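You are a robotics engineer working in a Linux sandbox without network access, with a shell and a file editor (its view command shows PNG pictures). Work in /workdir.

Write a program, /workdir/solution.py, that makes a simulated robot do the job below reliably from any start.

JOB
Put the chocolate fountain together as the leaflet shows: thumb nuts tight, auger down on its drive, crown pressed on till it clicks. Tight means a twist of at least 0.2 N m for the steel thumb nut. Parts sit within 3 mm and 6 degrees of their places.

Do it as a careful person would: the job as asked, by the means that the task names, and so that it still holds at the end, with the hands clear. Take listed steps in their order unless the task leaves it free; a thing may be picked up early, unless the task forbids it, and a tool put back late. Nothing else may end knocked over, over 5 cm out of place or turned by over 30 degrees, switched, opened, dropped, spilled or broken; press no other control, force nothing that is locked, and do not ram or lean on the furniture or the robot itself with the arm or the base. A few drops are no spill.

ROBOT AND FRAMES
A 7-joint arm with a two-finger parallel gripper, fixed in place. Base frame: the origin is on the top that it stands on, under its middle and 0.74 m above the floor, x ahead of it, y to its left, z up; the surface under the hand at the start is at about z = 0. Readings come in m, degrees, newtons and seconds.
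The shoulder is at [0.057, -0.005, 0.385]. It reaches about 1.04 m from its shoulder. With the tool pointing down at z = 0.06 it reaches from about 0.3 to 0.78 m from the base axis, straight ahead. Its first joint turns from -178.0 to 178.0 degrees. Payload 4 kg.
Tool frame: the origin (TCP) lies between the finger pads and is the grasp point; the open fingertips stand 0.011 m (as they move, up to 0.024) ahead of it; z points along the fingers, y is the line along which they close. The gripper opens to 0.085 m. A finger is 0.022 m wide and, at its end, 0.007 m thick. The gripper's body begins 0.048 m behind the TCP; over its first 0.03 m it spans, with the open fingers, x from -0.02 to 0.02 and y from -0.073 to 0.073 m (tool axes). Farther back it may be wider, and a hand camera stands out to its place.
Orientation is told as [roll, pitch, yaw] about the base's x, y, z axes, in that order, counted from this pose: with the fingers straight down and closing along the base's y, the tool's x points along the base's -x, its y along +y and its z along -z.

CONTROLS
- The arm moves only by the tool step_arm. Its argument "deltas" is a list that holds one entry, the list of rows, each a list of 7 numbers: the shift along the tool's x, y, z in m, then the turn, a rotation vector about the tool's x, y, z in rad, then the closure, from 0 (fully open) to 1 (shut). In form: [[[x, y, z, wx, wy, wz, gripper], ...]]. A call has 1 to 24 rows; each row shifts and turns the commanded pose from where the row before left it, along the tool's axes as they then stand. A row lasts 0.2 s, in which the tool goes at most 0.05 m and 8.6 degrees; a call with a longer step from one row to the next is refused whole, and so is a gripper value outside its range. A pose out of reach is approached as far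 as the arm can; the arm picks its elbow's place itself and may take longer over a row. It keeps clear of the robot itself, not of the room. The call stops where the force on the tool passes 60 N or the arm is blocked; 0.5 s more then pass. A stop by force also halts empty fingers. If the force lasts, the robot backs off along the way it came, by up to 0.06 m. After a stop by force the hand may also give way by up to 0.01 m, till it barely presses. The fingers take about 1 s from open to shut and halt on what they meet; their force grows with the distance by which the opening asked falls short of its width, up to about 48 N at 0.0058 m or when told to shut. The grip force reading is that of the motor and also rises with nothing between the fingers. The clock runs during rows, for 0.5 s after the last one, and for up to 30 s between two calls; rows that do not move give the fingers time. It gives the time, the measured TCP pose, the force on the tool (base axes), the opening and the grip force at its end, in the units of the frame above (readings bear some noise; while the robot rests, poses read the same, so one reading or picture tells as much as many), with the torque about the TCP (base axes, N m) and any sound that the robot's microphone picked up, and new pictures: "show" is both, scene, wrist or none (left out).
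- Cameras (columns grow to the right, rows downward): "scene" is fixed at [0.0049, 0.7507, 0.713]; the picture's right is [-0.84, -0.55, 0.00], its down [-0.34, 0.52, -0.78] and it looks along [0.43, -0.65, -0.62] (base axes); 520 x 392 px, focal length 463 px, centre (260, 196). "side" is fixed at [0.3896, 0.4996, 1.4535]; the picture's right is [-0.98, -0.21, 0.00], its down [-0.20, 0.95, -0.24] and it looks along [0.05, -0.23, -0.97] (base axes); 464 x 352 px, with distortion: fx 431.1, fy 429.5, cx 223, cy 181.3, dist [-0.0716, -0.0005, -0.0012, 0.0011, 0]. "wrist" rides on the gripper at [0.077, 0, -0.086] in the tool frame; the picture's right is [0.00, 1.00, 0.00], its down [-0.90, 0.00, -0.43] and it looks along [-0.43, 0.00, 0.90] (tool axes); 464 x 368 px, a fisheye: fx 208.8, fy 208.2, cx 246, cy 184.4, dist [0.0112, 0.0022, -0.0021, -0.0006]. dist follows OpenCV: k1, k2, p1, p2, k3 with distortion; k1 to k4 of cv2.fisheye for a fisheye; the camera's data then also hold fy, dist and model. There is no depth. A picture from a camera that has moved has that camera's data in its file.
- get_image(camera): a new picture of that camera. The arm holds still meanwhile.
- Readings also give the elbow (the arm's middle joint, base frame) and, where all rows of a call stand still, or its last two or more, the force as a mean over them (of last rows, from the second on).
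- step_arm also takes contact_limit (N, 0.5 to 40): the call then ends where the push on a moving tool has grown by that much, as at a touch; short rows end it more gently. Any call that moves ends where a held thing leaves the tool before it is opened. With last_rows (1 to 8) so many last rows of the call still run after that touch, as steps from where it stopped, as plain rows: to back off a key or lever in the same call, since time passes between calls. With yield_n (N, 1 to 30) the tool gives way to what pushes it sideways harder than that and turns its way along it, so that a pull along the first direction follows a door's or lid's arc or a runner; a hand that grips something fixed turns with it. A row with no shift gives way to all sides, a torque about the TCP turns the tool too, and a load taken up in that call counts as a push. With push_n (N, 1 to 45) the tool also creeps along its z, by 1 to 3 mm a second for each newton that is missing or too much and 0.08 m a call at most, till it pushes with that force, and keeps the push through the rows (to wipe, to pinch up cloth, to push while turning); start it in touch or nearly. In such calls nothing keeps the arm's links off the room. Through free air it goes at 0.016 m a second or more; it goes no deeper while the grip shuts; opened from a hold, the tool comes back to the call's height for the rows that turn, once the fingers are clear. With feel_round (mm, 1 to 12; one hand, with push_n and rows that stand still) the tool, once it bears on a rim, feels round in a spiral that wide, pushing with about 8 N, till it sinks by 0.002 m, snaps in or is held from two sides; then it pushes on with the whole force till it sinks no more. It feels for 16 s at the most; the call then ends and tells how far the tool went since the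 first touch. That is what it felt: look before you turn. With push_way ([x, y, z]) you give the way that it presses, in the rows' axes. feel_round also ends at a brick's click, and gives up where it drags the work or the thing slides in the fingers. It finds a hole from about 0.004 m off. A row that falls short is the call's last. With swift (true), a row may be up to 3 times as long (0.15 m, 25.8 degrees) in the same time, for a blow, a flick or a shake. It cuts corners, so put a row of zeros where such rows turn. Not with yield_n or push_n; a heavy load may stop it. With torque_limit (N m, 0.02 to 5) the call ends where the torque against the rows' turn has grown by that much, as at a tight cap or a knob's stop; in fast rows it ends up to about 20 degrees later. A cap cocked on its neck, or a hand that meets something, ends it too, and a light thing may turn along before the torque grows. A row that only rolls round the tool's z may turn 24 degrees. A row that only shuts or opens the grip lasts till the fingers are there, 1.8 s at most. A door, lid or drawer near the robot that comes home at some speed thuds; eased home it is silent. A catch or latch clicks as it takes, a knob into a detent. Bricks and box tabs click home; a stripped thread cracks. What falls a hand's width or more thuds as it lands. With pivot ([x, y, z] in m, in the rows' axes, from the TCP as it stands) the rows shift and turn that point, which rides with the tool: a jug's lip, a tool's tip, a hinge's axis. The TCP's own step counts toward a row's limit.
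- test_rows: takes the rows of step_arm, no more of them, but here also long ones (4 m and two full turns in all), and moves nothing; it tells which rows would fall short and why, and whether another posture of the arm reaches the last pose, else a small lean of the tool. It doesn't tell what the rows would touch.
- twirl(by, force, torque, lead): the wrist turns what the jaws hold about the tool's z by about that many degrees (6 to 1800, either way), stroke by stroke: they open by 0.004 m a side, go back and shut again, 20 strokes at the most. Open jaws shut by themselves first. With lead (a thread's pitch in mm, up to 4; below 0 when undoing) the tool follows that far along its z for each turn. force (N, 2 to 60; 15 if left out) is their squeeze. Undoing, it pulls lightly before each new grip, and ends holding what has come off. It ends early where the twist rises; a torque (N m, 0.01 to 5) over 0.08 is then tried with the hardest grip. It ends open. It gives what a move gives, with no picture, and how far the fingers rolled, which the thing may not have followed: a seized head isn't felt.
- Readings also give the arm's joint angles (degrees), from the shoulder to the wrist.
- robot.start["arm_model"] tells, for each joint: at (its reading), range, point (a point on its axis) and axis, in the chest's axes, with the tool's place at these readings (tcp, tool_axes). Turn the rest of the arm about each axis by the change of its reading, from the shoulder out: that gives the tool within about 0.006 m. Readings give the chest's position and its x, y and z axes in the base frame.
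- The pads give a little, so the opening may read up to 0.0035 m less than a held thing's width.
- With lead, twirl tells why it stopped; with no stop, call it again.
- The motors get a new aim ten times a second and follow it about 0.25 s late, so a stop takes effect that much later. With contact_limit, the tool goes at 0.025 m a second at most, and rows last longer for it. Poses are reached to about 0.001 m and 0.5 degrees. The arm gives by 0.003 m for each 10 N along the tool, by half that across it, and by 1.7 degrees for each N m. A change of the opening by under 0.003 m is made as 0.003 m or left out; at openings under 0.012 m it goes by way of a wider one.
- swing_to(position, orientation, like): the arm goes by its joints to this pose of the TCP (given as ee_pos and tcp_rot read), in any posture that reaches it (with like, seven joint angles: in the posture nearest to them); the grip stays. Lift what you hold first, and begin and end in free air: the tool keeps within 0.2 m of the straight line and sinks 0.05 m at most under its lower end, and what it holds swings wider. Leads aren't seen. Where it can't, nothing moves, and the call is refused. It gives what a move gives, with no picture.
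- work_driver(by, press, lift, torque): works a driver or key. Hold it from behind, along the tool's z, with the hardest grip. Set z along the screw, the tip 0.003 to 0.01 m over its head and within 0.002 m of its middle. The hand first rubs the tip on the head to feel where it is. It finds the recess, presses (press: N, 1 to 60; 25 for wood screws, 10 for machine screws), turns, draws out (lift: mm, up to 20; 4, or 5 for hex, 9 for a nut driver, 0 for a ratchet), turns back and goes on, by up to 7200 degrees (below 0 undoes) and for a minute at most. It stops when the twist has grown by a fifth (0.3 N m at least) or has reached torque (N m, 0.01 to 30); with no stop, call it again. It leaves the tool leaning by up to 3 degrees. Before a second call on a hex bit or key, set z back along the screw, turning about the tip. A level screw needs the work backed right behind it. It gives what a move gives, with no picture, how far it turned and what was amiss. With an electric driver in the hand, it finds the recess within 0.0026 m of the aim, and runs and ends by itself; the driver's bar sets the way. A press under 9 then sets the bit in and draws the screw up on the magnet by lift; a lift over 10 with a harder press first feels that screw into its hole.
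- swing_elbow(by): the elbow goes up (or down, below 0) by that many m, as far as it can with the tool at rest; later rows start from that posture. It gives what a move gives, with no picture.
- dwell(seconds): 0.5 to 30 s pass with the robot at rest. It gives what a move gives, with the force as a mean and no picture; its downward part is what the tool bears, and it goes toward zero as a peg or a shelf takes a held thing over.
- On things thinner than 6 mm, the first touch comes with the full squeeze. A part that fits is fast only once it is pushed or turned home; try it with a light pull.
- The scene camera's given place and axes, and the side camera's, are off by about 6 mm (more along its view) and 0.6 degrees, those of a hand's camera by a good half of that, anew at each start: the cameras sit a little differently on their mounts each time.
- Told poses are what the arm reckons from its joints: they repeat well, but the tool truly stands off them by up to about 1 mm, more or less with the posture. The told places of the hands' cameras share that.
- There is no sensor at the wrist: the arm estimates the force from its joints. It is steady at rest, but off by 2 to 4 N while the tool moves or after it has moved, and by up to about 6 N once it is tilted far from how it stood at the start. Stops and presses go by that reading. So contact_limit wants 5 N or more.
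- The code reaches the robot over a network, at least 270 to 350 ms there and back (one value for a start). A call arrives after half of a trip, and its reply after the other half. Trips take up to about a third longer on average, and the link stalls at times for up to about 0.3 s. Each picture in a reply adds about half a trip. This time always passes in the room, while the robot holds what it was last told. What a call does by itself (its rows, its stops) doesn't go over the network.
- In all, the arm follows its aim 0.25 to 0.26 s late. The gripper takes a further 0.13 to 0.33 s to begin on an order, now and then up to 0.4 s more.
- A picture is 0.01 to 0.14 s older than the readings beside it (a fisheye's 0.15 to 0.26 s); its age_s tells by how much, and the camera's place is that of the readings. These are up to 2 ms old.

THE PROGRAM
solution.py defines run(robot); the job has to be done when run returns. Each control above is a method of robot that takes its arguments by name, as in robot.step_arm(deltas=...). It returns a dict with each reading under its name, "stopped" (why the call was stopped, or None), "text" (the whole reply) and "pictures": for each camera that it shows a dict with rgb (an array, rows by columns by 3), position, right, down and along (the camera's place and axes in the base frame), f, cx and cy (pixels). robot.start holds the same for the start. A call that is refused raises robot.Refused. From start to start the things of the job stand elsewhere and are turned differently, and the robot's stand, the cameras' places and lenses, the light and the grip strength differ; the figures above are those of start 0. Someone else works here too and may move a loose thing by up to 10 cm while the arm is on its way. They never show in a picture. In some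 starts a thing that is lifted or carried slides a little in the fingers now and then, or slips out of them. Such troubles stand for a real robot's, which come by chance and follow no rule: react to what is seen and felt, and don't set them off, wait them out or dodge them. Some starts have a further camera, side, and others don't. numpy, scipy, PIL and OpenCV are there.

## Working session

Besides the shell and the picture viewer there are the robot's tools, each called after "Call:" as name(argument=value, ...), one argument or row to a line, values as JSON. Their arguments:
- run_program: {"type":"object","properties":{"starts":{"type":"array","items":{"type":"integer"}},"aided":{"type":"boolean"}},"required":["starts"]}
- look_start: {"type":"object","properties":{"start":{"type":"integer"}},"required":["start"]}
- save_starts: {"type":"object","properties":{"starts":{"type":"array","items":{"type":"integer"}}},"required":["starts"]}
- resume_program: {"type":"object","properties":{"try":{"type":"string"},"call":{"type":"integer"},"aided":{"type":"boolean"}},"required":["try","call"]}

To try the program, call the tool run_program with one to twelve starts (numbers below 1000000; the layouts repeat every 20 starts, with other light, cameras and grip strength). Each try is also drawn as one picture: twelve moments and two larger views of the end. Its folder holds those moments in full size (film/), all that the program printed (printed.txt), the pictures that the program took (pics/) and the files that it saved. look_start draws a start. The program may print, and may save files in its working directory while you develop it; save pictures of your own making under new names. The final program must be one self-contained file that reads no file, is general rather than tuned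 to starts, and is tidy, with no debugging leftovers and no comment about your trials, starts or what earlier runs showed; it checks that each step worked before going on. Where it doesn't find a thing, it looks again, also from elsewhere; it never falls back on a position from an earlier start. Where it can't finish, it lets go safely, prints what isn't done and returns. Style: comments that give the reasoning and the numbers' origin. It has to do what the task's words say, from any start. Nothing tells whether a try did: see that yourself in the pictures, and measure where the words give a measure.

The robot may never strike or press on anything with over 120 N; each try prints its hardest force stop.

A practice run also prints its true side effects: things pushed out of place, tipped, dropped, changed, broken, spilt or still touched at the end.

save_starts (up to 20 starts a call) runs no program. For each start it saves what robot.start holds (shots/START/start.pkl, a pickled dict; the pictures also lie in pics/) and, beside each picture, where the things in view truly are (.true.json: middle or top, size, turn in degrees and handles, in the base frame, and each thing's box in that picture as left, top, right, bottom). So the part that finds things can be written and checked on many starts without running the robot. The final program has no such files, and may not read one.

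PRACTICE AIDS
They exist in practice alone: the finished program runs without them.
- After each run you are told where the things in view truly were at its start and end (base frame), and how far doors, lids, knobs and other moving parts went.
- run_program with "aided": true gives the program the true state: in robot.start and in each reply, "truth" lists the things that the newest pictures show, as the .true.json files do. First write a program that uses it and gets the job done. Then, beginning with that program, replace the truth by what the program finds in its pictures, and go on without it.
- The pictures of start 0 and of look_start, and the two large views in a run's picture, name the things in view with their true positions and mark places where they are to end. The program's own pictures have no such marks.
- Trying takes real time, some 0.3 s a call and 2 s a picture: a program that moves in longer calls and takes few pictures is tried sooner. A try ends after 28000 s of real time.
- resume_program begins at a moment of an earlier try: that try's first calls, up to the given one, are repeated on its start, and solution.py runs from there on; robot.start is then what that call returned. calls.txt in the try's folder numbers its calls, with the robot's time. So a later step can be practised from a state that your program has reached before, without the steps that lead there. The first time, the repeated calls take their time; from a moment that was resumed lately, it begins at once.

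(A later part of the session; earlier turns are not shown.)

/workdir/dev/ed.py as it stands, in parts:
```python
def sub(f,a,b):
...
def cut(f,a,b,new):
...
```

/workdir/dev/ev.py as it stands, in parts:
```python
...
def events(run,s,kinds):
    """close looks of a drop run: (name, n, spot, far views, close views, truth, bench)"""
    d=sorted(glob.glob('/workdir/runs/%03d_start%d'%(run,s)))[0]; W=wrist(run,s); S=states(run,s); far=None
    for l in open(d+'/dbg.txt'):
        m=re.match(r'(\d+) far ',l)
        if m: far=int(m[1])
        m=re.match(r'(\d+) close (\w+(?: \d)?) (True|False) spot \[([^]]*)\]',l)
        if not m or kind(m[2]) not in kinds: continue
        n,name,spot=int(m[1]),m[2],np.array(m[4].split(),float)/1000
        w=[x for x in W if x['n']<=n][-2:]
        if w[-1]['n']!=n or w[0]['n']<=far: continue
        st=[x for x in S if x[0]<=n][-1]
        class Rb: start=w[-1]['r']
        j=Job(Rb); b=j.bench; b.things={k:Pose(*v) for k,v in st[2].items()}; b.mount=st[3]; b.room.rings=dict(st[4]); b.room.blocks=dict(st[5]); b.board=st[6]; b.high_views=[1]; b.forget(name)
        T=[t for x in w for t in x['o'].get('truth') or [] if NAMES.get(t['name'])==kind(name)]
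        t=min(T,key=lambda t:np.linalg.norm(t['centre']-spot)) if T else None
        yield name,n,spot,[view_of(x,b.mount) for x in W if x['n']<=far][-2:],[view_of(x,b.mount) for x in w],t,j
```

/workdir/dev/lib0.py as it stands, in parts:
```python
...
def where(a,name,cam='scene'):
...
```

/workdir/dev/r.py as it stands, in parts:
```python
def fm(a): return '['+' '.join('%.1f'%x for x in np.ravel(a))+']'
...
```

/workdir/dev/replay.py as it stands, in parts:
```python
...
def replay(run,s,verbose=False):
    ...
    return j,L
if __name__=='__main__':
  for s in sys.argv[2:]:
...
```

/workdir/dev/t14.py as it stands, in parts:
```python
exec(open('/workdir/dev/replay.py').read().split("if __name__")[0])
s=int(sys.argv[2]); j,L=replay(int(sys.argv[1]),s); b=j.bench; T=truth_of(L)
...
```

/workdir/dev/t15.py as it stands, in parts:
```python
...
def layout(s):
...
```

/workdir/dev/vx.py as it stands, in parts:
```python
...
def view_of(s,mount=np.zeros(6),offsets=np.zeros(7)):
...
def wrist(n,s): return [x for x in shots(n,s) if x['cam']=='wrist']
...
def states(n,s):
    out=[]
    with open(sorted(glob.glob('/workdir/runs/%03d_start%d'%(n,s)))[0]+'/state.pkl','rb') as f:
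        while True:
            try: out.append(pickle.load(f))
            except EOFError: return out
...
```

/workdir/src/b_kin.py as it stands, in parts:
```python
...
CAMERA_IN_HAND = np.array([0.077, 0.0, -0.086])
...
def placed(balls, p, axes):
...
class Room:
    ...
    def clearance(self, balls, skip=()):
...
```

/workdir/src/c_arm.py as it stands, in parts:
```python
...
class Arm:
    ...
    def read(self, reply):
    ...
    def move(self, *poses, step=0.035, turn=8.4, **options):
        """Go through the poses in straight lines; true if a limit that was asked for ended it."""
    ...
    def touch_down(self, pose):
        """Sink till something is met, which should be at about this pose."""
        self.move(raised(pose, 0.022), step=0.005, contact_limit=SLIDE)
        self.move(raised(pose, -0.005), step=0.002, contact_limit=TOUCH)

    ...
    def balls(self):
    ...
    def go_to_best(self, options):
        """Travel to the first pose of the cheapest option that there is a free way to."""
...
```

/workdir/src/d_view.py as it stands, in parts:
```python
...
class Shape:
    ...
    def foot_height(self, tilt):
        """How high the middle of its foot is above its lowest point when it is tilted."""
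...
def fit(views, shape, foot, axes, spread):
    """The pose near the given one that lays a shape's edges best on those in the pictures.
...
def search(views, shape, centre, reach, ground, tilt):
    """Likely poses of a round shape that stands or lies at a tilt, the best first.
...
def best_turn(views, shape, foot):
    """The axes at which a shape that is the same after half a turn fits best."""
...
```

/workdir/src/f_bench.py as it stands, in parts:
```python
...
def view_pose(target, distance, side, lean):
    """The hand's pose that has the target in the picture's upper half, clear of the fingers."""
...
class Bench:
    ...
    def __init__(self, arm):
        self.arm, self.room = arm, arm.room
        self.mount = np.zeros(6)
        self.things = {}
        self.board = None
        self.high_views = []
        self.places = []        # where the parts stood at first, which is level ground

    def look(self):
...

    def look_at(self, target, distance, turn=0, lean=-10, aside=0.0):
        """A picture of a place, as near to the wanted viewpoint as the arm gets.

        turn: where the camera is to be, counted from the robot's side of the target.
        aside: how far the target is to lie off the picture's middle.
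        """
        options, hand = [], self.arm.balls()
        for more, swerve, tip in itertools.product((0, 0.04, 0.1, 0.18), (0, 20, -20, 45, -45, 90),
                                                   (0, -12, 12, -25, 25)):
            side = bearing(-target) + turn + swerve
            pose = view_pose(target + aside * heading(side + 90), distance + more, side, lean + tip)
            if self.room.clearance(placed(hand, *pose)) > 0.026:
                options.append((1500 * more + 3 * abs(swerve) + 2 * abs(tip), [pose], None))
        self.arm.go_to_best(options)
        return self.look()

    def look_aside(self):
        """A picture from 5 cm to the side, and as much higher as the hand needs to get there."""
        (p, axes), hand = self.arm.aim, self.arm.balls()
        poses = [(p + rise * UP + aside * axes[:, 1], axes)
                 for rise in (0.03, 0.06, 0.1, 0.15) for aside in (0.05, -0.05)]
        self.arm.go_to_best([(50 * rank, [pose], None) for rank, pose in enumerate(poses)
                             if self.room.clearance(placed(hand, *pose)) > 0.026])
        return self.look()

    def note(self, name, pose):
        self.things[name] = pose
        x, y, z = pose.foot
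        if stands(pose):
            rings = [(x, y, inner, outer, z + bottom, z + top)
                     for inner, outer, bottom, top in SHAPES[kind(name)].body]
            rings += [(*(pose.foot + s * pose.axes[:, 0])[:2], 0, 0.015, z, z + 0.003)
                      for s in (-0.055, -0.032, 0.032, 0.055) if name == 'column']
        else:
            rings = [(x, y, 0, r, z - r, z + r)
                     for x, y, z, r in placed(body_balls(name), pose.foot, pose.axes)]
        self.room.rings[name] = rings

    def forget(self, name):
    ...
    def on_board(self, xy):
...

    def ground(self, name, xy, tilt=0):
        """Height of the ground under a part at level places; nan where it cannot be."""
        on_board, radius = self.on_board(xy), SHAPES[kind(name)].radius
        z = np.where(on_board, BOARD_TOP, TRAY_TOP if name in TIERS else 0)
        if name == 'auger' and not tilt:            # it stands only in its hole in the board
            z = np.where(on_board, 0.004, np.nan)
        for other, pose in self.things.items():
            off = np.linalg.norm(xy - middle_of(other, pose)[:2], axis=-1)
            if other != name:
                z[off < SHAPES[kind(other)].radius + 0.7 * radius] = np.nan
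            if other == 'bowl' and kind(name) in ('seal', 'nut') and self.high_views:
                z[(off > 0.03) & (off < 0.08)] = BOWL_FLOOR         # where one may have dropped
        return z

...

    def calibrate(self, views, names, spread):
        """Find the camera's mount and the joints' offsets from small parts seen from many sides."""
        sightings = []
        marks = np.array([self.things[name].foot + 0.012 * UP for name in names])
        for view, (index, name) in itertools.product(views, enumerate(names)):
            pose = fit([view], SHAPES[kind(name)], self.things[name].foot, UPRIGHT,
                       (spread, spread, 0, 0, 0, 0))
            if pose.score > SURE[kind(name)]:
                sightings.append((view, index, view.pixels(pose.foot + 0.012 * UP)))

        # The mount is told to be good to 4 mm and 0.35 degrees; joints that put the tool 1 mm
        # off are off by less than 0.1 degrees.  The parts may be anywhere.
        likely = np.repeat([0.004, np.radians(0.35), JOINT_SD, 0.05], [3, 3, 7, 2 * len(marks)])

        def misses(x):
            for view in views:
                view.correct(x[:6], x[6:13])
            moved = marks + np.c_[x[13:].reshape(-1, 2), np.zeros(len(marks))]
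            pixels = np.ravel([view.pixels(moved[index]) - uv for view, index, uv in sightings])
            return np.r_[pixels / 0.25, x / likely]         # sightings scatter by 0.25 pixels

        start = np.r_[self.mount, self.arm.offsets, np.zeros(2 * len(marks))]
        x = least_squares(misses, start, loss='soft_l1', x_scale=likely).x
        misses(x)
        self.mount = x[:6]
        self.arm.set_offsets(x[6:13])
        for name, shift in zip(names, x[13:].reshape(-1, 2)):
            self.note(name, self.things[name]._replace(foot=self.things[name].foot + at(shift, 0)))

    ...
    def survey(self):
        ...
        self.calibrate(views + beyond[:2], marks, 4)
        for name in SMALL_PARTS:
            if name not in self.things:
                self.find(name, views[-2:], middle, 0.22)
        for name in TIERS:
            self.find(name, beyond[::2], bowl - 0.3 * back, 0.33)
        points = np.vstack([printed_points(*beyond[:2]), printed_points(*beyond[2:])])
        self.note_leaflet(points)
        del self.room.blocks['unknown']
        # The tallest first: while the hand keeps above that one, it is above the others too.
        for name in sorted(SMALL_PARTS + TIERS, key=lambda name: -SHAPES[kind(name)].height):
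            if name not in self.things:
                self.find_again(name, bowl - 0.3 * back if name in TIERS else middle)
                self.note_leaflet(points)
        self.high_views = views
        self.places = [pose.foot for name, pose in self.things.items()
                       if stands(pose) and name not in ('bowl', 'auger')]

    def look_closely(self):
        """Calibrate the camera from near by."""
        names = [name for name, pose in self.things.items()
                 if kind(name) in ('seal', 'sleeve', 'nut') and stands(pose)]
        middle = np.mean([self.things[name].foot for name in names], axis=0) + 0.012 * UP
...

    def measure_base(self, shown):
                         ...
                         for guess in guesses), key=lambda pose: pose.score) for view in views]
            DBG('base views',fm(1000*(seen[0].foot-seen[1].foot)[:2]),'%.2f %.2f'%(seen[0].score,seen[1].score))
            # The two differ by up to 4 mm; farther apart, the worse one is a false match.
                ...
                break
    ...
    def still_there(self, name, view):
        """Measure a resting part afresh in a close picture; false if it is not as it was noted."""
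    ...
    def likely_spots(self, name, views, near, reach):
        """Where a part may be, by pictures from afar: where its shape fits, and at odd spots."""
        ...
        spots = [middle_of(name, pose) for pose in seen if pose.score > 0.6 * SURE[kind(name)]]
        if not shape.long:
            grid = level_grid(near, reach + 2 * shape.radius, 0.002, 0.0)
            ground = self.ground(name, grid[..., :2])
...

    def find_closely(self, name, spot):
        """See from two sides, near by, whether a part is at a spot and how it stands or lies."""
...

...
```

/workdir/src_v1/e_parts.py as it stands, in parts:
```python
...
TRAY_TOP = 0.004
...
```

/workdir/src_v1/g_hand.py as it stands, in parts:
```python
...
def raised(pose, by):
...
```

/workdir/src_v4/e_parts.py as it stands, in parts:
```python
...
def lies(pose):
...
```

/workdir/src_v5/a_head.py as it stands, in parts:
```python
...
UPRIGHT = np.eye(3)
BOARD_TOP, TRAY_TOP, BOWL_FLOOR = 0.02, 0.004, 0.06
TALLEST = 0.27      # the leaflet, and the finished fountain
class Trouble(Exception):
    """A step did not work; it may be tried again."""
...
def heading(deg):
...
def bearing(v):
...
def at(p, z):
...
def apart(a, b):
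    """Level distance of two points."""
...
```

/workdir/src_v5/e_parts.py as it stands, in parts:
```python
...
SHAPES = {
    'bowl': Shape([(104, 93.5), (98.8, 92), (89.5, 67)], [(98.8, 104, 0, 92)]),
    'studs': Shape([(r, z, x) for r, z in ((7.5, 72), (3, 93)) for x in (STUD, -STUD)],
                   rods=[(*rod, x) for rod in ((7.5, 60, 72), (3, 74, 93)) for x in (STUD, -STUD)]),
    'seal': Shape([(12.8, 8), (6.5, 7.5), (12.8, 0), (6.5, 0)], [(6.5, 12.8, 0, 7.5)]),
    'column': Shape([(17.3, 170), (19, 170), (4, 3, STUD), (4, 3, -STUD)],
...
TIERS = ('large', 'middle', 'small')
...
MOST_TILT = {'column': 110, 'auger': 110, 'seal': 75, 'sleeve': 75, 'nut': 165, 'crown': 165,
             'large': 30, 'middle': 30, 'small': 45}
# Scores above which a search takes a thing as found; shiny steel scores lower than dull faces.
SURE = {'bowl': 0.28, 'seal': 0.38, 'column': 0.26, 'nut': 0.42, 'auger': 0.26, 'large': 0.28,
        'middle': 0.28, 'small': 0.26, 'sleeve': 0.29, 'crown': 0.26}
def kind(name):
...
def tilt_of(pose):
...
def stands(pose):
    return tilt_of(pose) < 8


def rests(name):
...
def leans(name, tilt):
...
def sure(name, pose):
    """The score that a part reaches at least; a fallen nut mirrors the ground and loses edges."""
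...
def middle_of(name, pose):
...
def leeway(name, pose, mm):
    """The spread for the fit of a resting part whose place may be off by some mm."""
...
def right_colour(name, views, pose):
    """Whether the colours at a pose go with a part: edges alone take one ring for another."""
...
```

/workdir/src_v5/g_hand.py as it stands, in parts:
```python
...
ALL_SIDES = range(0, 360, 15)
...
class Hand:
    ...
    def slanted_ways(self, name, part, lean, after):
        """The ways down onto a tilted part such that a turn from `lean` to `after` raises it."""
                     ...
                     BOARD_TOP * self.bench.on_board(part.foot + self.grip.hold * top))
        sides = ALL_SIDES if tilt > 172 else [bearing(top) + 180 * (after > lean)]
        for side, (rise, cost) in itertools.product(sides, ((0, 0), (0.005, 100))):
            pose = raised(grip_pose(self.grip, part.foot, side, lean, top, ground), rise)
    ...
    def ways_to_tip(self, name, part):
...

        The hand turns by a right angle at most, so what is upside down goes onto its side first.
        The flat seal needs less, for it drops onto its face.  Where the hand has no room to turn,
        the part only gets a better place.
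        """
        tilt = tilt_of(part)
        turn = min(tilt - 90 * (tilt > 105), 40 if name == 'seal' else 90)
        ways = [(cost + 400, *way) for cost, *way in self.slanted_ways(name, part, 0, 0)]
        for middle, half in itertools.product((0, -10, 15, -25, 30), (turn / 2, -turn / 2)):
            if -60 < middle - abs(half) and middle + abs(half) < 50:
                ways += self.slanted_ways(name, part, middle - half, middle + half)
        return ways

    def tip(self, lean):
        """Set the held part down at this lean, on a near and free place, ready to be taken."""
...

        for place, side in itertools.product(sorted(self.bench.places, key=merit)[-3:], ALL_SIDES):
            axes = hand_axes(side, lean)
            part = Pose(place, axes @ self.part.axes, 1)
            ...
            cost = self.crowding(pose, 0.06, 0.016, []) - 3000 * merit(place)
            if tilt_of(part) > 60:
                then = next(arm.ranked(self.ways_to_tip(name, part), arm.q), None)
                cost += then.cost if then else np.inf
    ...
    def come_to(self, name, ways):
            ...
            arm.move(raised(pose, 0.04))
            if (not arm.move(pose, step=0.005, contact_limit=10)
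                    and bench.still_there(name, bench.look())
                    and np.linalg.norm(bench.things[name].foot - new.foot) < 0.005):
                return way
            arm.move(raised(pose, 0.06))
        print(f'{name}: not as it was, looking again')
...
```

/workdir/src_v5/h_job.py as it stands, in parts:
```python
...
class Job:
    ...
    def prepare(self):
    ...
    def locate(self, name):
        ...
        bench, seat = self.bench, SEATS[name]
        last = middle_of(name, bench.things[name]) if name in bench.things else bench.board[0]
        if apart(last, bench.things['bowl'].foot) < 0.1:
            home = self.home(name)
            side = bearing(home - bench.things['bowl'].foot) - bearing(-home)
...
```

```bash
cd /workdir && cat > dev/t16.py <<'E'
# does calibrating the joint offsets make the base look the same from the placing postures?
exec(open('/workdir/dev/replay.py').read().split("if __name__")[0])
import re
for a in sys.argv[1:]:
    run,s=map(int,a.split(',')); W=wrist(run,s); d=glob.glob('/workdir/runs/%03d_start%d'%(run,s))[0]; out=[]
    lines=open(d+'/dbg.txt').read().split('== auger')[0]
    if run==33: lines=''
    N=sorted({int(m) for m in re.findall(r'^(\d+) base \[',lines.split('TROUBLE')[0],re.M)})
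    for JOINT_SD in (1e-4,.08):
        j,L=replay(run,s); b=j.bench; got=[]
        DBG=lambda *a: got.append(a)
        try: j.prepare()
        except (Trouble,Out) as e: out.append(repr(e)); continue
        bv=[x[1] for x in got if x[0]=='base views']; S=[]
        for x in W:
            if x['n'] in N:
                P=fit([view_of(x,b.mount,j.arm.offsets)],SHAPES['bowl'],b.things['bowl'].foot,UPRIGHT,(1,1,0,0,0,0)); S.append(1000*apart(P.foot,b.things['bowl'].foot))
        out.append('%s %s %s'%(bv[-1],np.round(S,1),np.round(j.arm.offsets,2) if JOINT_SD>.01 else ''))
    print(s,' | '.join(out),flush=True)
E
export OMP_NUM_THREADS=1; (timeout 570 python3 dev/t16.py 33,200 29,101 29,103 29,105 29,109 29,114 29,115 31,116 31,117 31,119 31,122 31,135 > /tmp/o1 2>&1 &  timeout 570 python3 dev/t16.py 33,209 32,120 32,124 32,126 32,127 32,128 32,130 32,131 32,132 32,133 32,137 32,138 > /tmp/o2 2>&1; wait); cat /tmp/o1 /tmp/o2
```

```text
200 [  0.5   0.2] []  | [ -0.3   0.7] [] [ 0.    0.03  0.05  0.14  0.04 -0.24 -0.01]
101 [ -0.1   0.2] [0.4 0.3 0.3 1.3 0.2 0.5]  | [ -0.1   0.1] [0.4 0.3 0.7 0.6 0.5 0.5] [-0.    0.12 -0.01 -0.05  0.07 -0.02  0.  ]
103 [ -0.0   0.2] [0.1 0.3]  | [ -0.2   0.2] [0.1 0.4] [ 0.    0.06  0.   -0.01 -0.05  0.01  0.01]
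105 [ -0.8   0.2] [0.7 0.5 0.6 0.3 0.4 0.6]  | [ -0.6   0.3] [0.8 0.5 0.6 0.1 0.3 0.5] [ 0.   -0.    0.01 -0.05  0.03 -0.    0.01]
109 [ -0.2   0.4] []  | [  0.1   0.3] [] [-0.   -0.02 -0.04 -0.01  0.04 -0.01 -0.01]
114 [  0.0   0.4] [0.6 0.8 0.5 0.7 0.3 0.5]  | [  0.0   0.4] [0.6 0.8 0.7 1.  0.3 0.2] [-0.   -0.02 -0.    0.01 -0.04 -0.01  0.01]
115 [ -0.2   0.3] [0.2 0.1]  | [ -0.4   0.5] [0.2 0.2] [-0.    0.03  0.03 -0.05 -0.05 -0.04  0.01]
116 [ -0.2   0.1] [0.5 0.3 0.3 0.4 0.5 0.2]  | [ -0.1   0.1] [0.5 0.3 0.4 0.5 0.4 0.2] [-0.   -0.01 -0.01  0.03  0.02 -0.01  0.01]
117 [ -0.9   0.7] [1.2 1.2]  | [ -0.2   0.5] [0.7 0.7] [ 0.    0.    0.05 -0.09  0.02  0.12 -0.01]
119 [ -0.4   0.2] [0.9 0.7 0.9 1.4 1.  0.6]  | [ -0.0  -0.1] [0.4 0.4 0.3 0.5 0.3 0. ] [-0.    0.01 -0.04  0.01 -0.08 -0.06 -0.  ]
122 [ -1.0  -0.1] [0.4 0.2 0.5 0.3 0.4 0.3]  | [ -0.8  -0.0] [0.3 0.1 0.5 0.4 0.2 0.3] [ 0.    0.11  0.07  0.02 -0.02 -0.03  0.01]
135 [ -0.3  -0.2] [0.1 0.4 0.1 0.8 0.6 0.5]  | [ -0.3   0.1] [0.2 0.4 0.5 0.4 0.3 0.1] [-0.    0.05 -0.   -0.11 -0.02  0.   -0.01]
209 [  0.6   0.9] []  | [  0.5   0.9] [] [-0.    0.08 -0.06  0.03  0.05  0.02  0.01]
120 [  0.3  -0.3] [0.7 0.7 0.5 0.6 0.4 0.1]  | [ -0.0   0.1] [0.3 0.4 0.5 0.4 0.2 0.3] [-0.    0.02 -0.07 -0.04 -0.03 -0.06 -0.01]
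124 [ -0.3   0.3] [0.2 0.1 0.1 1.1 0.7]  | [ -0.3   0.3] [0.2 0.1 0.1 1.  0.6] [ 0.   -0.   -0.01 -0.03  0.   -0.01 -0.01]
126 [ -0.3   0.0] [0.3 0.4]  | [ -0.2  -0.1] [0.4 0.5] [ 0.   -0.    0.11 -0.02 -0.04  0.05 -0.  ]
127 [ -0.1  -0.3] [0.6 0.1 0.1 0.2 0.4 0.3]  | [  0.7  -0.0] [0.9 0.4 0.6 0.6 0.5 0.7] [-0.    0.04  0.04  0.02 -0.   -0.06  0.  ]
128 Trouble('the small is not to be found') | [ -0.1   0.2] [0.3 0.6 0.1 0.6 0.7 0.4] [ 0.    0.    0.   -0.02  0.01 -0.01  0.01]
130 [  0.2   0.4] [0.2 0.3 0.4 0.3 0.4 0.4]  | [  0.6   0.2] [0.3 0.5 1.  0.8 0.7 0.5] [-0.    0.01  0.02  0.01 -0.01 -0.05  0.02]
131 [ -0.1  -0.1] [0.3 0.1 0.3 0.3 0.2 0.2]  | [ -0.5  -0.3] [0.2 0.1 0.3 0.3 0.4 0.4] [-0.    0.07 -0.02 -0.   -0.05  0.    0.  ]
132 [ -0.0  -0.9] [0.5 0.1 0.3 0.2 0.2 0.4]  | [ -0.3  -0.5] [0.4 0.4 0.5 0.3 0.6 0.3] [ 0.    0.01  0.03 -0.04  0.04 -0.04  0.01]
133 [ -0.5   0.6] [0.5 0.5 0.4 0.5 0.2 0.2]  | [  0.1   0.5] [0.3 0.4 0.5 0.9 0.3 0.1] [ 0.    0.03  0.03  0.02  0.03 -0.02  0.02]
137 [ -0.7   0.5] [0.5 0.5 0.3 0.3 0.3 0.4]  | [ -0.4   0.4] [0.3 0.4 1.  0.7 0.6 0.6] [ 0.    0.02  0.02 -0.01  0.03  0.03  0.01]
138 [ -0.4  -0.2] [0.5 0.8 0.7 1.1 0.4 0.7]  | [ -0.3  -0.3] [0.3 0.6 0.6 1.  0.3 0.4] [-0.    0.   -0.04  0.04 -0.03 -0.02 -0.  ]
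```

```bash
cd /workdir && sed -i 's/for JOINT_SD in (1e-4,.08):/for JOINT_SD in (.04,):/' dev/t16.py && export OMP_NUM_THREADS=1; (timeout 570 python3 dev/t16.py 33,200 29,101 31,117 31,119 31,135 > /tmp/o1 2>&1 &  timeout 570 python3 dev/t16.py 32,120 32,127 32,130 32,137 32,138 32,128 > /tmp/o2 2>&1; wait); cat /tmp/o1 /tmp/o2
```

```text
200 [ -0.3   0.7] [] [ 0.    0.01  0.02  0.12  0.02 -0.23 -0.  ]
101 [ -0.1   0.2] [0.4 0.3 0.2 0.9 0.2 0.4] [-0.    0.05 -0.   -0.01  0.02 -0.01  0.  ]
117 [ -0.3   0.5] [0.6 0.8] [ 0.   -0.    0.01 -0.06  0.01  0.11 -0.  ]
119 [ -0.1  -0.1] [0.5 0.4 0.4 0.6 0.3 0.1] [-0.    0.   -0.03  0.01 -0.08 -0.05 -0.  ]
135 [ -0.3   0.0] [0.3 0.4 0.4 0.4 0.4 0. ] [-0.    0.01 -0.01 -0.09 -0.02 -0.   -0.  ]
120 [  0.0  -0.0] [0.4 0.4 0.4 0.4 0.2 0.2] [-0.    0.01 -0.02 -0.04 -0.02 -0.05 -0.  ]
127 [  0.2  -0.2] [0.7 0.2 0.3 0.3 0.4 0.5] [-0.    0.02  0.01  0.   -0.01 -0.03  0.  ]
130 [  0.4   0.3] [0.3 0.4 0.8 0.6 0.6 0.4] [-0.    0.01  0.01  0.   -0.01 -0.03  0.  ]
137 [ -0.5   0.4] [0.3 0.5 0.8 0.6 0.6 0.5] [0.   0.01 0.01 0.   0.02 0.02 0.  ]
138 [ -0.5  -0.2] [0.4 0.8 0.7 1.2 0.4 0.6] [-0.    0.   -0.02  0.01 -0.02 -0.   -0.  ]
128 Trouble('the small is not to be found')
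```

```bash
cd /workdir && python3 dev/wall.py 2>&1 | tail -28; python3 - <<'E'
exec(open('/workdir/dev/t15.py').read().split("if __name__")[0])
for s in range(20):
    T={t['k']:t for t in layout(s)}
    print(s,*['%s %s %s'%(k,np.round(T[k]['centre'][:2],2),T[k].get('yaw')) for k in('board','bowl','tray','leaflet') if k in T])
E
```

```text
200 [(-8, np.float64(0.232)), (-4, np.float64(0.244)), (0, np.float64(0.255)), (4, np.float64(0.265)), (8, np.float64(0.274))]
203 [(-8, np.float64(0.153)), (-4, np.float64(0.184)), (0, np.float64(0.214)), (4, np.float64(0.244)), (8, np.float64(0.272))]
209 [(-8, np.float64(0.163)), (-4, np.float64(0.186)), (0, np.float64(0.208)), (4, np.float64(0.23)), (8, np.float64(0.251))]
212 [(-8, np.float64(0.199)), (-4, np.float64(0.221)), (0, np.float64(0.243)), (4, np.float64(0.263)), (8, np.float64(0.283))]
0 120 board->tiers -40 leaflet -44 board->bowl -49  n=69  max reach 0.037 large leaflet n.p -0.14..0.08
1 101 board->tiers -38 leaflet -39 board->bowl -26  n=53  max reach 0.002 auger leaflet n.p -0.14..0.01
1 121 board->tiers -38 leaflet -40 board->bowl -25  n=59  max reach 0.003  leaflet n.p -0.15..0.01
2 122 board->tiers -40 leaflet -33 board->bowl -46  n=69  max reach 0.099 nut 2 leaflet n.p -0.20..-0.02
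3 103 board->tiers -38 leaflet -30 board->bowl -34  n=69  max reach -0.008 middle leaflet n.p -0.23..-0.06
4 124 board->tiers -40 leaflet -29 board->bowl -33  n=61  max reach -0.007 auger leaflet n.p -0.21..-0.03
5 105 board->tiers -37 leaflet -43 board->bowl -41  n=74  max reach 0.053 auger leaflet n.p -0.10..0.03
6 126 board->tiers -36 leaflet -33 board->bowl -32  n=66  max reach 0.002 auger leaflet n.p -0.19..-0.03
7 127 board->tiers -44 leaflet -35 board->bowl -31  n=53  max reach -0.014 sleeve 2 leaflet n.p -0.17..-0.00
8 128 board->tiers -45 leaflet -41 board->bowl -39  n=72  max reach 0.001  leaflet n.p -0.17..0.05
9 109 board->tiers -78 leaflet -74 board->bowl -70  n=69  max reach -0.021  leaflet n.p -0.22..-0.06
10 130 board->tiers -81 leaflet -75 board->bowl -75  n=64  max reach 0.121 nut 2 leaflet n.p -0.19..-0.07
11 131 board->tiers 4 leaflet -2 board->bowl 1  n=66  max reach 0.048 nut 2 leaflet n.p -0.10..0.11
12 132 board->tiers 2 leaflet 3 board->bowl -4  n=69  max reach 0.047 sleeve 2 leaflet n.p -0.13..0.04
13 133 board->tiers -40 leaflet -34 board->bowl -42  n=62  max reach 0.011  leaflet n.p -0.21..-0.04
14 114 board->tiers -40 leaflet -36 board->bowl -44  n=67  max reach 0.002 nut 2 leaflet n.p -0.58..0.03
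15 115 board->tiers -37 leaflet -37 board->bowl -37  n=37  max reach 0.013 column leaflet n.p -0.14..-0.02
15 135 board->tiers -37 leaflet -34 board->bowl -37  n=71  max reach 0.006  leaflet n.p -0.17..-0.01
16 116 board->tiers -41 leaflet -39 board->bowl -31  n=62  max reach -0.001 auger leaflet n.p -0.18..0.03
17 137 board->tiers -45 leaflet -43 board->bowl -44  n=68  max reach 0.016 nut 2 leaflet n.p -0.11..0.06
17 117 board->tiers -45 leaflet -43 board->bowl -44  n=72  max reach 0.019 nut 2 leaflet n.p -0.10..0.06
18 118 board->tiers -38 leaflet -35 board->bowl -37  n=72  max reach 0.006 auger leaflet n.p -0.54..-0.01
18 138 board->tiers -39 leaflet -36 board->bowl -37  n=67  max reach 0.005 auger leaflet n.p -0.19..-0.01
19 119 board->tiers -83 leaflet -91 board->bowl -74  n=38  max reach 0.007  leaflet n.p -0.10..0.07
0 bowl [ 0.48 -0.03] 127.0 tray [ 0.75 -0.18] 133.0
1 bowl [0.46 0.15] 49.0 tray [ 0.64 -0.09] 136.0
2 board [0.16 0.35] 131.0 bowl [0.38 0.12] 46.0
3 board [0.2  0.37] 133.0 bowl [0.48 0.18] 137.0
4 board [0.25 0.32] 146.0 bowl [0.54 0.12] 99.0
5 board [0.26 0.29] 128.0 bowl [0.47 0.09] -121.0
6 board [0.21 0.32] 131.0 bowl [0.46 0.16] 33.0
7 bowl [0.57 0.14] -39.0 tray [ 0.7  -0.12] 134.0 leaflet [ 0.37 -0.27] 143.0
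8 board [0.21 0.34] 127.0 bowl [0.46 0.14] 113.0
9 bowl [ 0.44 -0.14] -114.0 tray [ 0.45 -0.49] 96.0 leaflet [ 0.13 -0.45] 88.0
10 bowl [ 0.42 -0.12] -3.0 tray [ 0.42 -0.39] 92.0
11 board [0.13 0.34] 177.0 bowl [0.43 0.34] 9.0
12 board [0.11 0.37] -179.0 bowl [0.42 0.35] 113.0
13 bowl [0.4  0.11] 143.0
14 bowl [0.48 0.07] -34.0 tray [ 0.7  -0.11] 132.0 leaflet [ 0.38 -0.28] 117.0
15 bowl [0.44 0.08] 162.0
16 bowl [0.51 0.12] -143.0
17 board [0.21 0.29] 133.0 bowl [0.47 0.04] -115.0
18 board [0.23 0.32] 130.0 bowl [0.48 0.13] 56.0
19 bowl [ 0.4  -0.23] -69.0 tray [ 0.36 -0.56] 88.0 leaflet [ 0.   -0.45] 83.0
```

View /workdir/start0/pics/000_scene.png

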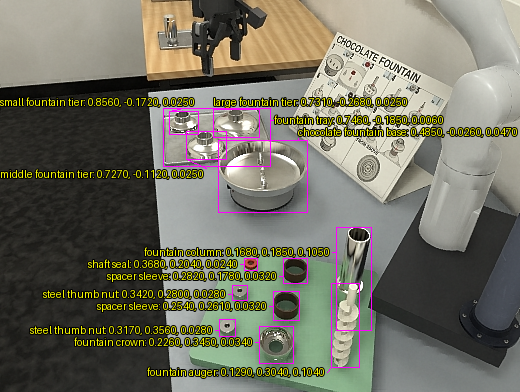

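```bash
cd /workdir && python3 - <<'E'
import re,glob,numpy as np,collections
D=collections.defaultdict(list)
for f in sorted(glob.glob('runs/033_*/dbg.txt')):
    for l in open(f):
        m=re.match(r'(\d+) close (\w+)(?: \d)? True spot \[([^]]*)\] tilt (\d+) s ([\d.]+) truth (?:\[([^]]*)\] tilt (\d+).*err \[([^]]*)\]|none)',l)
        if not m: continue
        e=np.linalg.norm(np.array(m[8].split(),float)) if m[8] else 99
        t=int(m[4]); cls='up' if t<3 else 'inv' if t>177 else 'lie' if abs(t-90)<3 else 'lean'
        D[m[2],cls,'ok' if e<12 else 'FALSE'].append((float(m[5]),f[14:17],m[1],m[3]) if e>=12 else float(m[5]))
for k in sorted(D): print(k,sorted(D[k]))
E
```

```text
('auger', 'lean', 'FALSE') [(0.27, '219', '699', '230.4 -28.3 13.8'), (0.28, '206', '966', '128.3 269.8 104.0'), (0.32, '212', '244', '58.2 316.8 104.0'), (0.32, '212', '259', '57.9 317.5 104.0'), (0.32, '212', '298', '57.7 317.2 104.0'), (0.33, '212', '204', '57.6 317.0 104.0'), (0.33, '212', '219', '58.2 317.4 104.0'), (0.33, '212', '234', '58.6 317.0 104.0'), (0.34, '212', '316', '57.2 316.6 104.0'), (0.34, '214', '1064', '269.4 215.6 33.7')]
('auger', 'lie', 'FALSE') [(0.27, '206', '992', '229.2 169.4 33.7'), (0.28, '206', '980', '226.7 171.3 33.7'), (0.28, '209', '589', '158.1 181.4 13.8'), (0.28, '219', '667', '178.8 -41.3 13.8'), (0.31, '219', '684', '247.1 -43.7 14.2'), (0.33, '212', '328', '57.8 317.3 104.0'), (0.35, '209', '577', '158.7 205.2 13.8'), (0.4, '203', '573', '200.5 398.4 33.8'), (0.41, '209', '567', '154.4 206.3 13.9')]
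('auger', 'lie', 'ok') [0.3, 0.31, 0.32, 0.32, 0.32, 0.33, 0.33, 0.33, 0.33, 0.33, 0.34, 0.34, 0.34, 0.34, 0.34, 0.34, 0.34, 0.34, 0.34, 0.34, 0.35, 0.35, 0.35, 0.35, 0.35, 0.35, 0.35, 0.35, 0.35, 0.36, 0.36, 0.36]
('column', 'lean', 'FALSE') [(0.29, '214', '1525', '246.3 216.0 41.6'), (0.29, '214', '1542', '159.8 160.0 21.8'), (0.3, '214', '1514', '158.3 158.8 21.7'), (0.31, '214', '1500', '160.8 149.3 21.8'), (0.44, '209', '629', '118.2 246.6 21.6'), (0.53, '209', '614', '119.0 244.4 21.7')]
('column', 'lie', 'FALSE') [(0.35, '209', '639', '118.0 246.9 21.6')]
('column', 'lie', 'ok') [0.37]
('column', 'up', 'ok') [0.46, 0.47]
('crown', 'inv', 'ok') [0.33]
('crown', 'lean', 'FALSE') [(0.29, '200', '411', '159.4 544.5 14.0'), (0.29, '209', '312', '201.9 281.3 34.0'), (0.3, '209', '357', '178.5 266.8 34.0'), (0.3, '209', '374', '282.1 293.3 42.8'), (0.62, '200', '433', '-138.4 420.3 22.8')]
('crown', 'lean', 'ok') [0.26, 0.31, 0.32, 0.33, 0.34]
('crown', 'up', 'FALSE') [(0.4, '219', '347', '309.0 178.1 34.0')]
('crown', 'up', 'ok') [0.27, 0.35, 0.38, 0.38, 0.39, 0.4, 0.42, 0.43, 0.45, 0.45, 0.46]
('large', 'lean', 'FALSE') [(0.28, '200', '521', '698.6 -232.7 25.0'), (0.28, '200', '560', '698.0 -232.9 25.0'), (0.28, '214', '919', '655.1 -191.4 25.0'), (0.29, '214', '684', '655.5 -191.5 25.0'), (0.29, '214', '736', '655.5 -191.6 25.0'), (0.29, '214', '752', '655.4 -191.5 25.0'), (0.29, '214', '764', '655.4 -191.7 25.0'), (0.29, '214', '855', '655.3 -191.8 25.0'), (0.29, '214', '891', '655.5 -191.5 25.0'), (0.29, '214', '903', '655.5 -191.5 25.0'), (0.29, '214', '931', '655.3 -191.7 25.0'), (0.3, '200', '505', '699.3 -231.8 25.0'), (0.3, '214', '666', '655.2 -191.5 25.0'), (0.3, '214', '696', '655.6 -191.5 25.0'), (0.3, '214', '708', '655.4 -191.6 25.0'), (0.3, '214', '724',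 '655.7 -191.7 25.0'), (0.3, '214', '776', '655.5 -191.7 25.0'), (0.3, '214', '788', '655.4 -191.5 25.0'), (0.3, '214', '804', '655.6 -191.6 25.0'), (0.3, '214', '815', '655.7 -191.5 25.0'), (0.3, '214', '843', '655.3 -191.4 25.0'), (0.3, '214', '867', '655.4 -191.4 25.0'), (0.31, '214', '831', '655.7 -191.4 25.0'), (0.31, '214', '879', '655.0 -191.4 25.0')]
('large', 'up', 'ok') [0.29, 0.29, 0.3, 0.35]
('middle', 'up', 'FALSE') [(0.33, '219', '393', '454.4 -502.9 25.0')]
('middle', 'up', 'ok') [0.34, 0.35]
('nut', 'inv', 'ok') [0.48]
('nut', 'lean', 'FALSE') [(0.25, '203', '245', '144.9 304.1 30.6'), (0.25, '203', '262', '128.1 311.7 27.5'), (0.25, '214', '544', '189.2 219.4 30.6'), (0.26, '219', '183', '212.6 97.4 30.6'), (0.29, '214', '591', '218.9 155.0 30.6'), (0.33, '206', '159', '133.9 263.9 27.5'), (0.36, '206', '177', '197.9 185.1 27.5'), (0.37, '203', '217', '434.0 470.3 10.6')]
('nut', 'lean', 'ok') [0.43]
('nut', 'lie', 'FALSE') [(0.24, '219', '446', '331.3 120.7 30.6'), (0.26, '219', '459', '331.3 120.1 30.6'), (0.27, '219', '471', '333.2 121.9 30.6'), (0.29, '219', '162', '208.8 29.5 30.6'), (0.3, '219', '202', '211.2 114.3 27.5'), (0.32, '203', '280', '126.1 320.2 30.6'), (0.34, '214', '563', '175.4 232.4 27.5'), (0.37, '216', '458', '175.3 234.6 27.5'), (0.4, '216', '477', '172.5 231.6 27.5'), (0.41, '216', '495', '172.0 232.0 27.5')]
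('nut', 'lie', 'ok') [0.29, 0.3]
('nut', 'up', 'ok') [0.5, 0.5, 0.56, 0.59, 0.59, 0.63]
('seal', 'lean', 'ok') [0.52]
('seal', 'up', 'ok') [0.58, 0.65, 0.66, 0.7, 0.72]
('sleeve', 'lean', 'FALSE') [(0.31, '200', '197', '155.5 231.9 38.2'), (0.32, '214', '158', '275.1 189.8 31.5'), (0.36, '219', '498', '334.6 93.9 31.5')]
('sleeve', 'lean', 'ok') [0.46]
('sleeve', 'lie', 'FALSE') [(0.3, '203', '159', '131.4 307.3 38.2'), (0.31, '200', '172', '187.3 152.0 38.2'), (0.58, '203', '135', '80.1 301.2 38.2')]
('sleeve', 'lie', 'ok') [0.34, 0.45, 0.45, 0.46, 0.47]
('sleeve', 'up', 'FALSE') [(0.53, '219', '524', '410.7 168.5 31.5')]
('sleeve', 'up', 'ok') [0.33, 0.42, 0.5, 0.51, 0.51, 0.52, 0.54, 0.54, 0.57, 0.57]
('small', 'lean', 'FALSE') [(0.28, '203', '410', '532.9 -212.1 27.0'), (0.28, '216', '320', '848.3 -74.2 25.0'), (0.29, '216', '281', '848.3 -74.1 25.0'), (0.29, '216', '294', '848.2 -73.6 25.0'), (0.29, '216', '307', '848.3 -74.0 25.0'), (0.31, '206', '414', '802.0 20.6 25.0'), (0.31, '206', '491', '802.2 20.6 25.0'), (0.31, '206', '503', '802.3 20.9 25.0'), (0.31, '206', '541', '802.5 21.2 25.0'), (0.32, '200', '348', '887.8 -164.9 25.0'), (0.32, '203', '370', '737.3 52.8 27.0'), (0.32, '206', '262', '802.4 20.5 25.0'), (0.32, '206', '274', '802.4 20.8 25.0'), (0.32, '206', '287', '802.2 20.7 25.0'), (0.32, '206', '313', '802.2 20.6 25.0'), (0.32, '206', '338', '802.6 20.4 25.0'), (0.32, '206', '375', '802.3 20.6 25.0'), (0.32, '206', '388', '802.1 20.3 25.0'), (0.32, '206', '401', '802.2 20.9 25.0'), (0.32, '206', '453', '802.6 20.6 25.0'), (0.32, '206', '528', '802.6 20.5 25.0'), (0.32, '206', '554', '802.5 20.4 25.0'), (0.32, '206', '567', '802.5 20.5 25.0'), (0.32, '206', '580', '802.7 21.5 25.0'), (0.32, '206', '593', '801.9 20.2 25.0'), (0.33, '200', '335', '888.1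 -165.4 25.0'), (0.33, '200', '361', '888.5 -166.5 25.0'), (0.33, '203', '382', '735.7 54.6 27.0'), (0.33, '206', '300', '802.3 21.0 25.0'), (0.33, '206', '350', '802.2 21.0 25.0'), (0.33, '206', '427', '802.3 21.2 25.0'), (0.33, '206', '466', '802.3 20.6 25.0'), (0.33, '206', '606', '802.1 20.5 25.0'), (0.33, '206', '619', '802.3 20.7 25.0'), (0.34, '206', '249', '802.1 20.5 25.0'), (0.34, '206', '325', '802.2 21.1 25.0'), (0.34, '206', '363', '802.2 20.7 25.0'), (0.34, '206', '440', '802.3 21.1 25.0'), (0.34, '206', '478', '802.3 20.8 25.0'), (0.34, '206', '515', '802.3 20.9 25.0')]
('small', 'up', 'FALSE') [(0.29, '219', '304', '451.5 -628.4 25.0')]
('small', 'up', 'ok') [0.27, 0.29]
```

```bash
cd /workdir && cat > /tmp/e.py <<'E'
exec(open('/workdir/dev/ed.py').read())
sub('f_bench.py','''JOINT_SD, 0.05], [3''','''0.05, 0.05], [3''')
sub('f_bench.py','''        # The mount is told to be good to 4 mm and 0.35 degrees; joints that put the tool 1 mm
        # off are off by less than 0.1 degrees.  The parts may be anywhere.''','''        # The mount is told to be good to 4 mm and 0.35 degrees, and the tool to 1 mm, which
        # makes some 0.05 degrees a joint.  The parts may be anywhere.''')
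# parts
sub('e_parts.py',"""             'large': 30, 'middle': 30, 'small': 45}""","""             'large': 15, 'middle': 15, 'small': 15}""")
sub('e_parts.py','''    return tilt_of(pose) < 8
''','''    return tilt_of(pose) <= 2.5
''')
# bench
sub('f_bench.py','''        self.places = []        # where the parts stood at first, which is level ground
''','''        self.first = {}         # the things as the survey found them
        self.doubtful = []      # places where a fallen part has been thought to lie
''')
cut('f_bench.py','''    def look_at(self''','''    def look_aside''','''    def look_at(self, target, distance, turn=0, lean=-10, aside=0.0, unlike=None):
        """A picture of a place, as near to the wanted viewpoint as the arm gets.

        turn: where the camera is to be, counted from the robot's side of the target.
        aside: how far the target is to lie off the picture's middle.
        unlike: a view that this one should not repeat.
        """
        options, hand = [], self.arm.balls()
        for more, swerve, tip in itertools.product(
                (0, 0.04, 0.1, 0.18), (0, 20, -20, 45, -45, 90, -90), (0, -12, 12, -25, 25)):
            side = bearing(-target) + turn + swerve
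            pose = view_pose(target + aside * heading(side + 90), distance + more, side, lean + tip)
            cost = 1500 * more + 3 * abs(swerve) + 2 * abs(tip)
            if unlike and apart(pose[0] + pose[1] @ CAMERA_IN_HAND, unlike.origin) < distance / 2:
                cost += 500
            if self.room.clearance(placed(hand, *pose)) > 0.026:
                options.append((cost, [pose], None))
        self.arm.go_to_best(options)
        return self.look()

''')
sub('f_bench.py','''        if stands(pose):
            rings = [(x, y, inner''','''        if tilt_of(pose) < 8:
            rings = [(x, y, inner''')
cut('f_bench.py','''    def ground(self''','''    def calibrate(''','''    def ground(self, name, xy):
        """Height of the ground under a part at level places; nan where it cannot be."""
        z = np.where(self.on_board(xy), BOARD_TOP, TRAY_TOP if name in TIERS else 0)
        for other, pose in self.things.items():
            off = np.linalg.norm(xy - middle_of(other, pose)[:2], axis=-1)
            if other != name:
                z[off < SHAPES[kind(other)].radius + 0.7 * SHAPES[kind(name)].radius] = np.nan
            if other == 'bowl' and kind(name) in ('seal', 'nut') and self.first:
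                z[(off > 0.03) & (off < 0.08)] = BOWL_FLOOR         # where one may have dropped
        return z

    def footings(self, name, tilt):
        """How far below the ground under its middle a part may have its lowest point."""
        if name == 'auger' and not tilt:            # it is kept in a hole in the board
            return (0.016, 0) if self.first else (0.016,)
        # What leans may have its lower end on the table, beside the board.
        return (0, BOARD_TOP) if leans(name, tilt) else (0,)

    def sightings(self, name, views, centre, reach, tilt):
        """The poses at about a tilt, round a place, in which a thing fits the pictures best."""
        shape = SHAPES['lying column' if name == 'column' and tilt else kind(name)]
        any_turn = name == 'column' and not tilt
        guesses = [guess for drop in self.footings(name, tilt)
                   for guess in search(views, SHAPES['tube'] if any_turn else shape, centre, reach,
                                       lambda xy: self.ground(name, xy) - drop, tilt)]
        guesses = [guess for guess in guesses if guess.foot[2] > shape.foot_height(tilt) - 0.001]
        guesses.sort(key=lambda pose: -pose.score)
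        for guess in guesses[:3 if leans(name, tilt) else 16 if tilt % 180 else 8]:
            axes = best_turn(views, shape, guess.foot) if any_turn else guess.axes
            pose = fit(views, shape, guess.foot, axes, leeway(name, guess, 2.5))
            if right_colour(name, views, pose):
                # A pose that is free to turn every way finds more edges by chance.
                yield pose._replace(score=pose.score * (0.87 if leans(name, tilt) else 1))

    def best_sighting(self, name, views, centre, reach, tilts=(0,)):
        """The pose of a thing round a place, or None if it is not there."""
        found = [pose for tilt in tilts
                 for pose in self.sightings(name, views, centre, reach, tilt)]
        DBG('find',name,[(int(tilt_of(p)),int(bearing(p.axes[:,2])),round(p.score,2)) for p in sorted(found,key=lambda p:-p.score)[:12:2]])
        return max((pose for pose in found if pose.score > sure(name, pose)),
                   key=lambda pose: pose.score, default=None)

    def find(self, name, views, centre, reach):
        """Look for a standing thing round a place and note it; true if it is there."""
        if pose := self.best_sighting(name, views, centre, reach):
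            self.note(name, pose)
        return bool(pose)

''')
sub('f_bench.py','''        del self.room.blocks['unknown']
''','''        # The things lie in a row along the wall that is behind the robot, 0.21 from its middle.
        row = np.mean([self.things[name].foot for name in ('bowl', *TIERS) if name in self.things], 0)
        inward = heading(bearing(row - middle) + 90)
        self.room.blocks['wall'] = np.array([[*inward * np.sign(inward @ middle), -0.16]])
        del self.room.blocks['unknown']
''')
cut('f_bench.py','''        self.high_views = views
''','''    def look_closely''','''        self.high_views, self.first = views, dict(self.things)

''')
sub('f_bench.py','''        if not shape.long:
            grid''','''        if not shape.long and name not in TIERS:
            grid''')
cut('f_bench.py','''    def find_closely''',None,'''    def identify(self, name, spot):
        """See from two sides, near by, whether a part is at a spot: its pose, or None."""
        shape = SHAPES[kind(name)]
        if name in TIERS:       # their rims show best from above, and a few degrees matter
            distance, lean, step = 0.28, -10, 5
        else:
            distance, lean, step = max(0.16, 1.3 * shape.height), 30, 10 if shape.long else 15
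        try:
            view = self.look_at(spot, distance, 45, lean)
            views = [view, self.look_at(spot, distance, -45, lean, unlike=view)]
        except Trouble:         # a spot that the hand cannot get near to is passed over
            return None
        tilts = [tilt for tilt in range(0, MOST_TILT[kind(name)] + 1, step) if leans(name, tilt)]
        reach = 0.04 if shape.long else min(shape.radius + 0.005, 0.03)
        return self.best_sighting(name, views, spot, reach, (*rests(name), *tilts))

    def candidates(self, name, near):
        """Look for a thing round a place, then farther off; yields what each look gives."""
        visited = []
        for distance, reach, turns in ((0.3, 0.14, (0, 70)), (0.45, 0.3, (-70, 30))):
            views = [self.look_at(at(near, 0.02), distance, turn) for turn in turns]
            for other, pose in list(self.things.items()):       # a neighbour may have been moved
                if (self.on_board(pose.foot) and stands(pose) and apart(pose.foot, near) < 0.14
                        and fit(views, SHAPES[kind(other)], pose.foot, pose.axes,
                                leeway(other, pose, 2)).score < 0.7 * SURE[kind(other)]):
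                    DBG('neighbour gone',other)
                    self.find(other, views, pose.foot, 0.12)
            if name == 'bowl':
                yield self.best_sighting(name, views, near, reach)
                continue
            spots = self.likely_spots(name, views, near, reach)
            visited.append(spots)
            yield from (self.identify(name, spot) for spot in spots)

    def find_again(self, name, near):
        """Find a thing that is not as it was noted, however it stands or lies."""
        self.forget(name)
        shape, found = SHAPES[kind(name)], []
        # Till it is found, the hand keeps above wherever it may stand.
        top = TALLEST if name == 'bowl' else BOARD_TOP + shape.height
        self.room.rings[name] = [(*near[:2], 0, 0.22, 0, top)]
        for pose in filter(None, self.candidates(name, near)):
            # An edge of the board can pass for a short part on its side, so such a find ends the
            # search only with a high score, and counts less if it has come to nothing before.
            tilt = tilt_of(pose)
            plain = tilt < 20 or tilt > 177 or (shape.long and not leans(name, tilt))
            doubts = sum(apart(middle_of(name, pose), spot) < 0.012 for spot in self.doubtful)
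            found.append(pose._replace(score=pose.score + 0.1 * plain - 0.08 * doubts))
            if (plain or pose.score > 0.42) and not doubts:
                break
        if not found:
            raise Trouble(f'the {kind(name)} is not to be found')
        self.note(name, max(found, key=lambda pose: pose.score))
        if not stands(self.things[name]):
            self.doubtful.append(middle_of(name, self.things[name]))
        DBG('found',name,fm(1000*middle_of(name,self.things[name])),'tilt %.0f'%tilt_of(self.things[name]),'%.2f'%self.things[name].score)
''')
sub('f_bench.py','''        visited = []
''','')
sub('f_bench.py','''                continue
            spots = self.likely_spots(name, views, near, reach)
            visited.append(spots)
            yield from (self.identify(name, spot) for spot in spots)
''','''            else:
                for spot in self.likely_spots(name, views, near, reach):
                    yield self.identify(name, spot)
''')
# hand
sub('g_hand.py','''        sides = ALL_SIDES if tilt > 172 else [bearing(top) + 180 * (after > lean)]
''','''        sides = [bearing(top) + 90 + 90 * way for way in (1, -1) if way * (after - lean) >= 0]
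        if tilt > 172 or (tilt < 20 and after == lean):
            sides = ALL_SIDES
''')
cut('g_hand.py','''        The hand turns by a right angle''','''    def tip(self''','''        The hand turns by a right angle at most, so what is upside down goes onto its side first.
        The flat seal needs less, for it drops onto its face, and what only leans a little needs
        no turn.  Where the hand has no room to turn, the part only gets a better place.
        """
        tilt, ways = tilt_of(part), []
        turn = 0 if tilt < 20 else min(tilt - 90 * (tilt > 105), 40 if name == 'seal' else 90)
        for middle, half in itertools.product((0, -10, 15, -25, 30, -42), {turn / 2, -turn / 2, 0}):
            if -60 < middle - abs(half) and middle + abs(half) < 50:
                ways += [(cost + 400 * (not half), *way) for cost, *way
                         in self.slanted_ways(name, part, middle - half, middle + half)]
        return ways

''')
sub('g_hand.py','''        for place, side in itertools.product(sorted(self.bench.places, key=merit)[-3:], ALL_SIDES):
''','''        places = [pose.foot for other, pose in self.bench.first.items()     # these are level
                  if stands(pose) and other not in ('bowl', 'auger')]
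        for place, side in itertools.product(sorted(places, key=merit)[-3:], ALL_SIDES):
''')
sub('g_hand.py','''            if tilt_of(part) > 60:
''','''            if 60 < tilt_of(part) < 135:
''')
sub('g_hand.py','''            if (not arm.move(pose, step=0.005, contact_limit=10)
                    and bench.still_there(name, bench.look())
                    and np.linalg.norm(bench.things[name].foot - new.foot) < 0.005):
                return way
''','''            # It is seen once more, unless it has fallen and may lie hidden from here.
            if not arm.move(pose, step=0.005, contact_limit=10) and (
                    bench.still_there(name, bench.look()) or not stands(old)
            ) and np.linalg.norm(bench.things[name].foot - new.foot) < 0.005:
                return way
''')
sub('c_arm.py','''raised(pose, -0.005), step''','''raised(pose, -0.012), step''')
sub('h_job.py','''        last = middle_of(name, bench.things[name]) if name in bench.things else bench.board[0]
        if apart(last, bench.things['bowl'].foot) < 0.1:
''','''        if name in bench.things:
            last = middle_of(name, bench.things[name])
        else:       # the last search has failed: now it takes in the whole of the part's way
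            last = (bench.first[name].foot + bench.things['bowl'].foot) / 2
        if apart(last, bench.things['bowl'].foot) < 0.1:
''')
E
python3 /tmp/e.py; grep -n "touch_down" src/*.py; grep -n "high_views\|\.places" src/*.py dev/*.py
```

```text
src/c_arm.py:102:    def touch_down(self, pose):
src/g_hand.py:119:        arm.touch_down(arm.go_to_best(ways).poses[1])
src/g_hand.py:318:        self.arm.touch_down(self.source)
src/h_job.py:130:        arm.touch_down(pose)
src/f_bench.py:18:        self.high_views = []
src/f_bench.py:214:        self.high_views, self.first = views, dict(self.things)
src/f_bench.py:224:        self.calibrate(self.high_views + views, names, 2)
dev/ev.py:16:        j=Job(Rb); b=j.bench; b.things={k:Pose(*v) for k,v in st[2].items()}; b.mount=st[3]; b.room.rings=dict(st[4]); b.room.blocks=dict(st[5]); b.board=st[6]; b.high_views=[1]; b.forget(name)
dev/r_res.py:7:    b.things={k:Pose(*v) for k,v in things.items()}; b.high_views=[1]
dev/restore.py:8:    b.things={k:Pose(*v) for k,v in things.items()}; b.mount=mount; b.room.rings=dict(rings); b.room.blocks=dict(blocks); b.board=board; j.done=done; j.correction=corr; b.high_views=[1]
```

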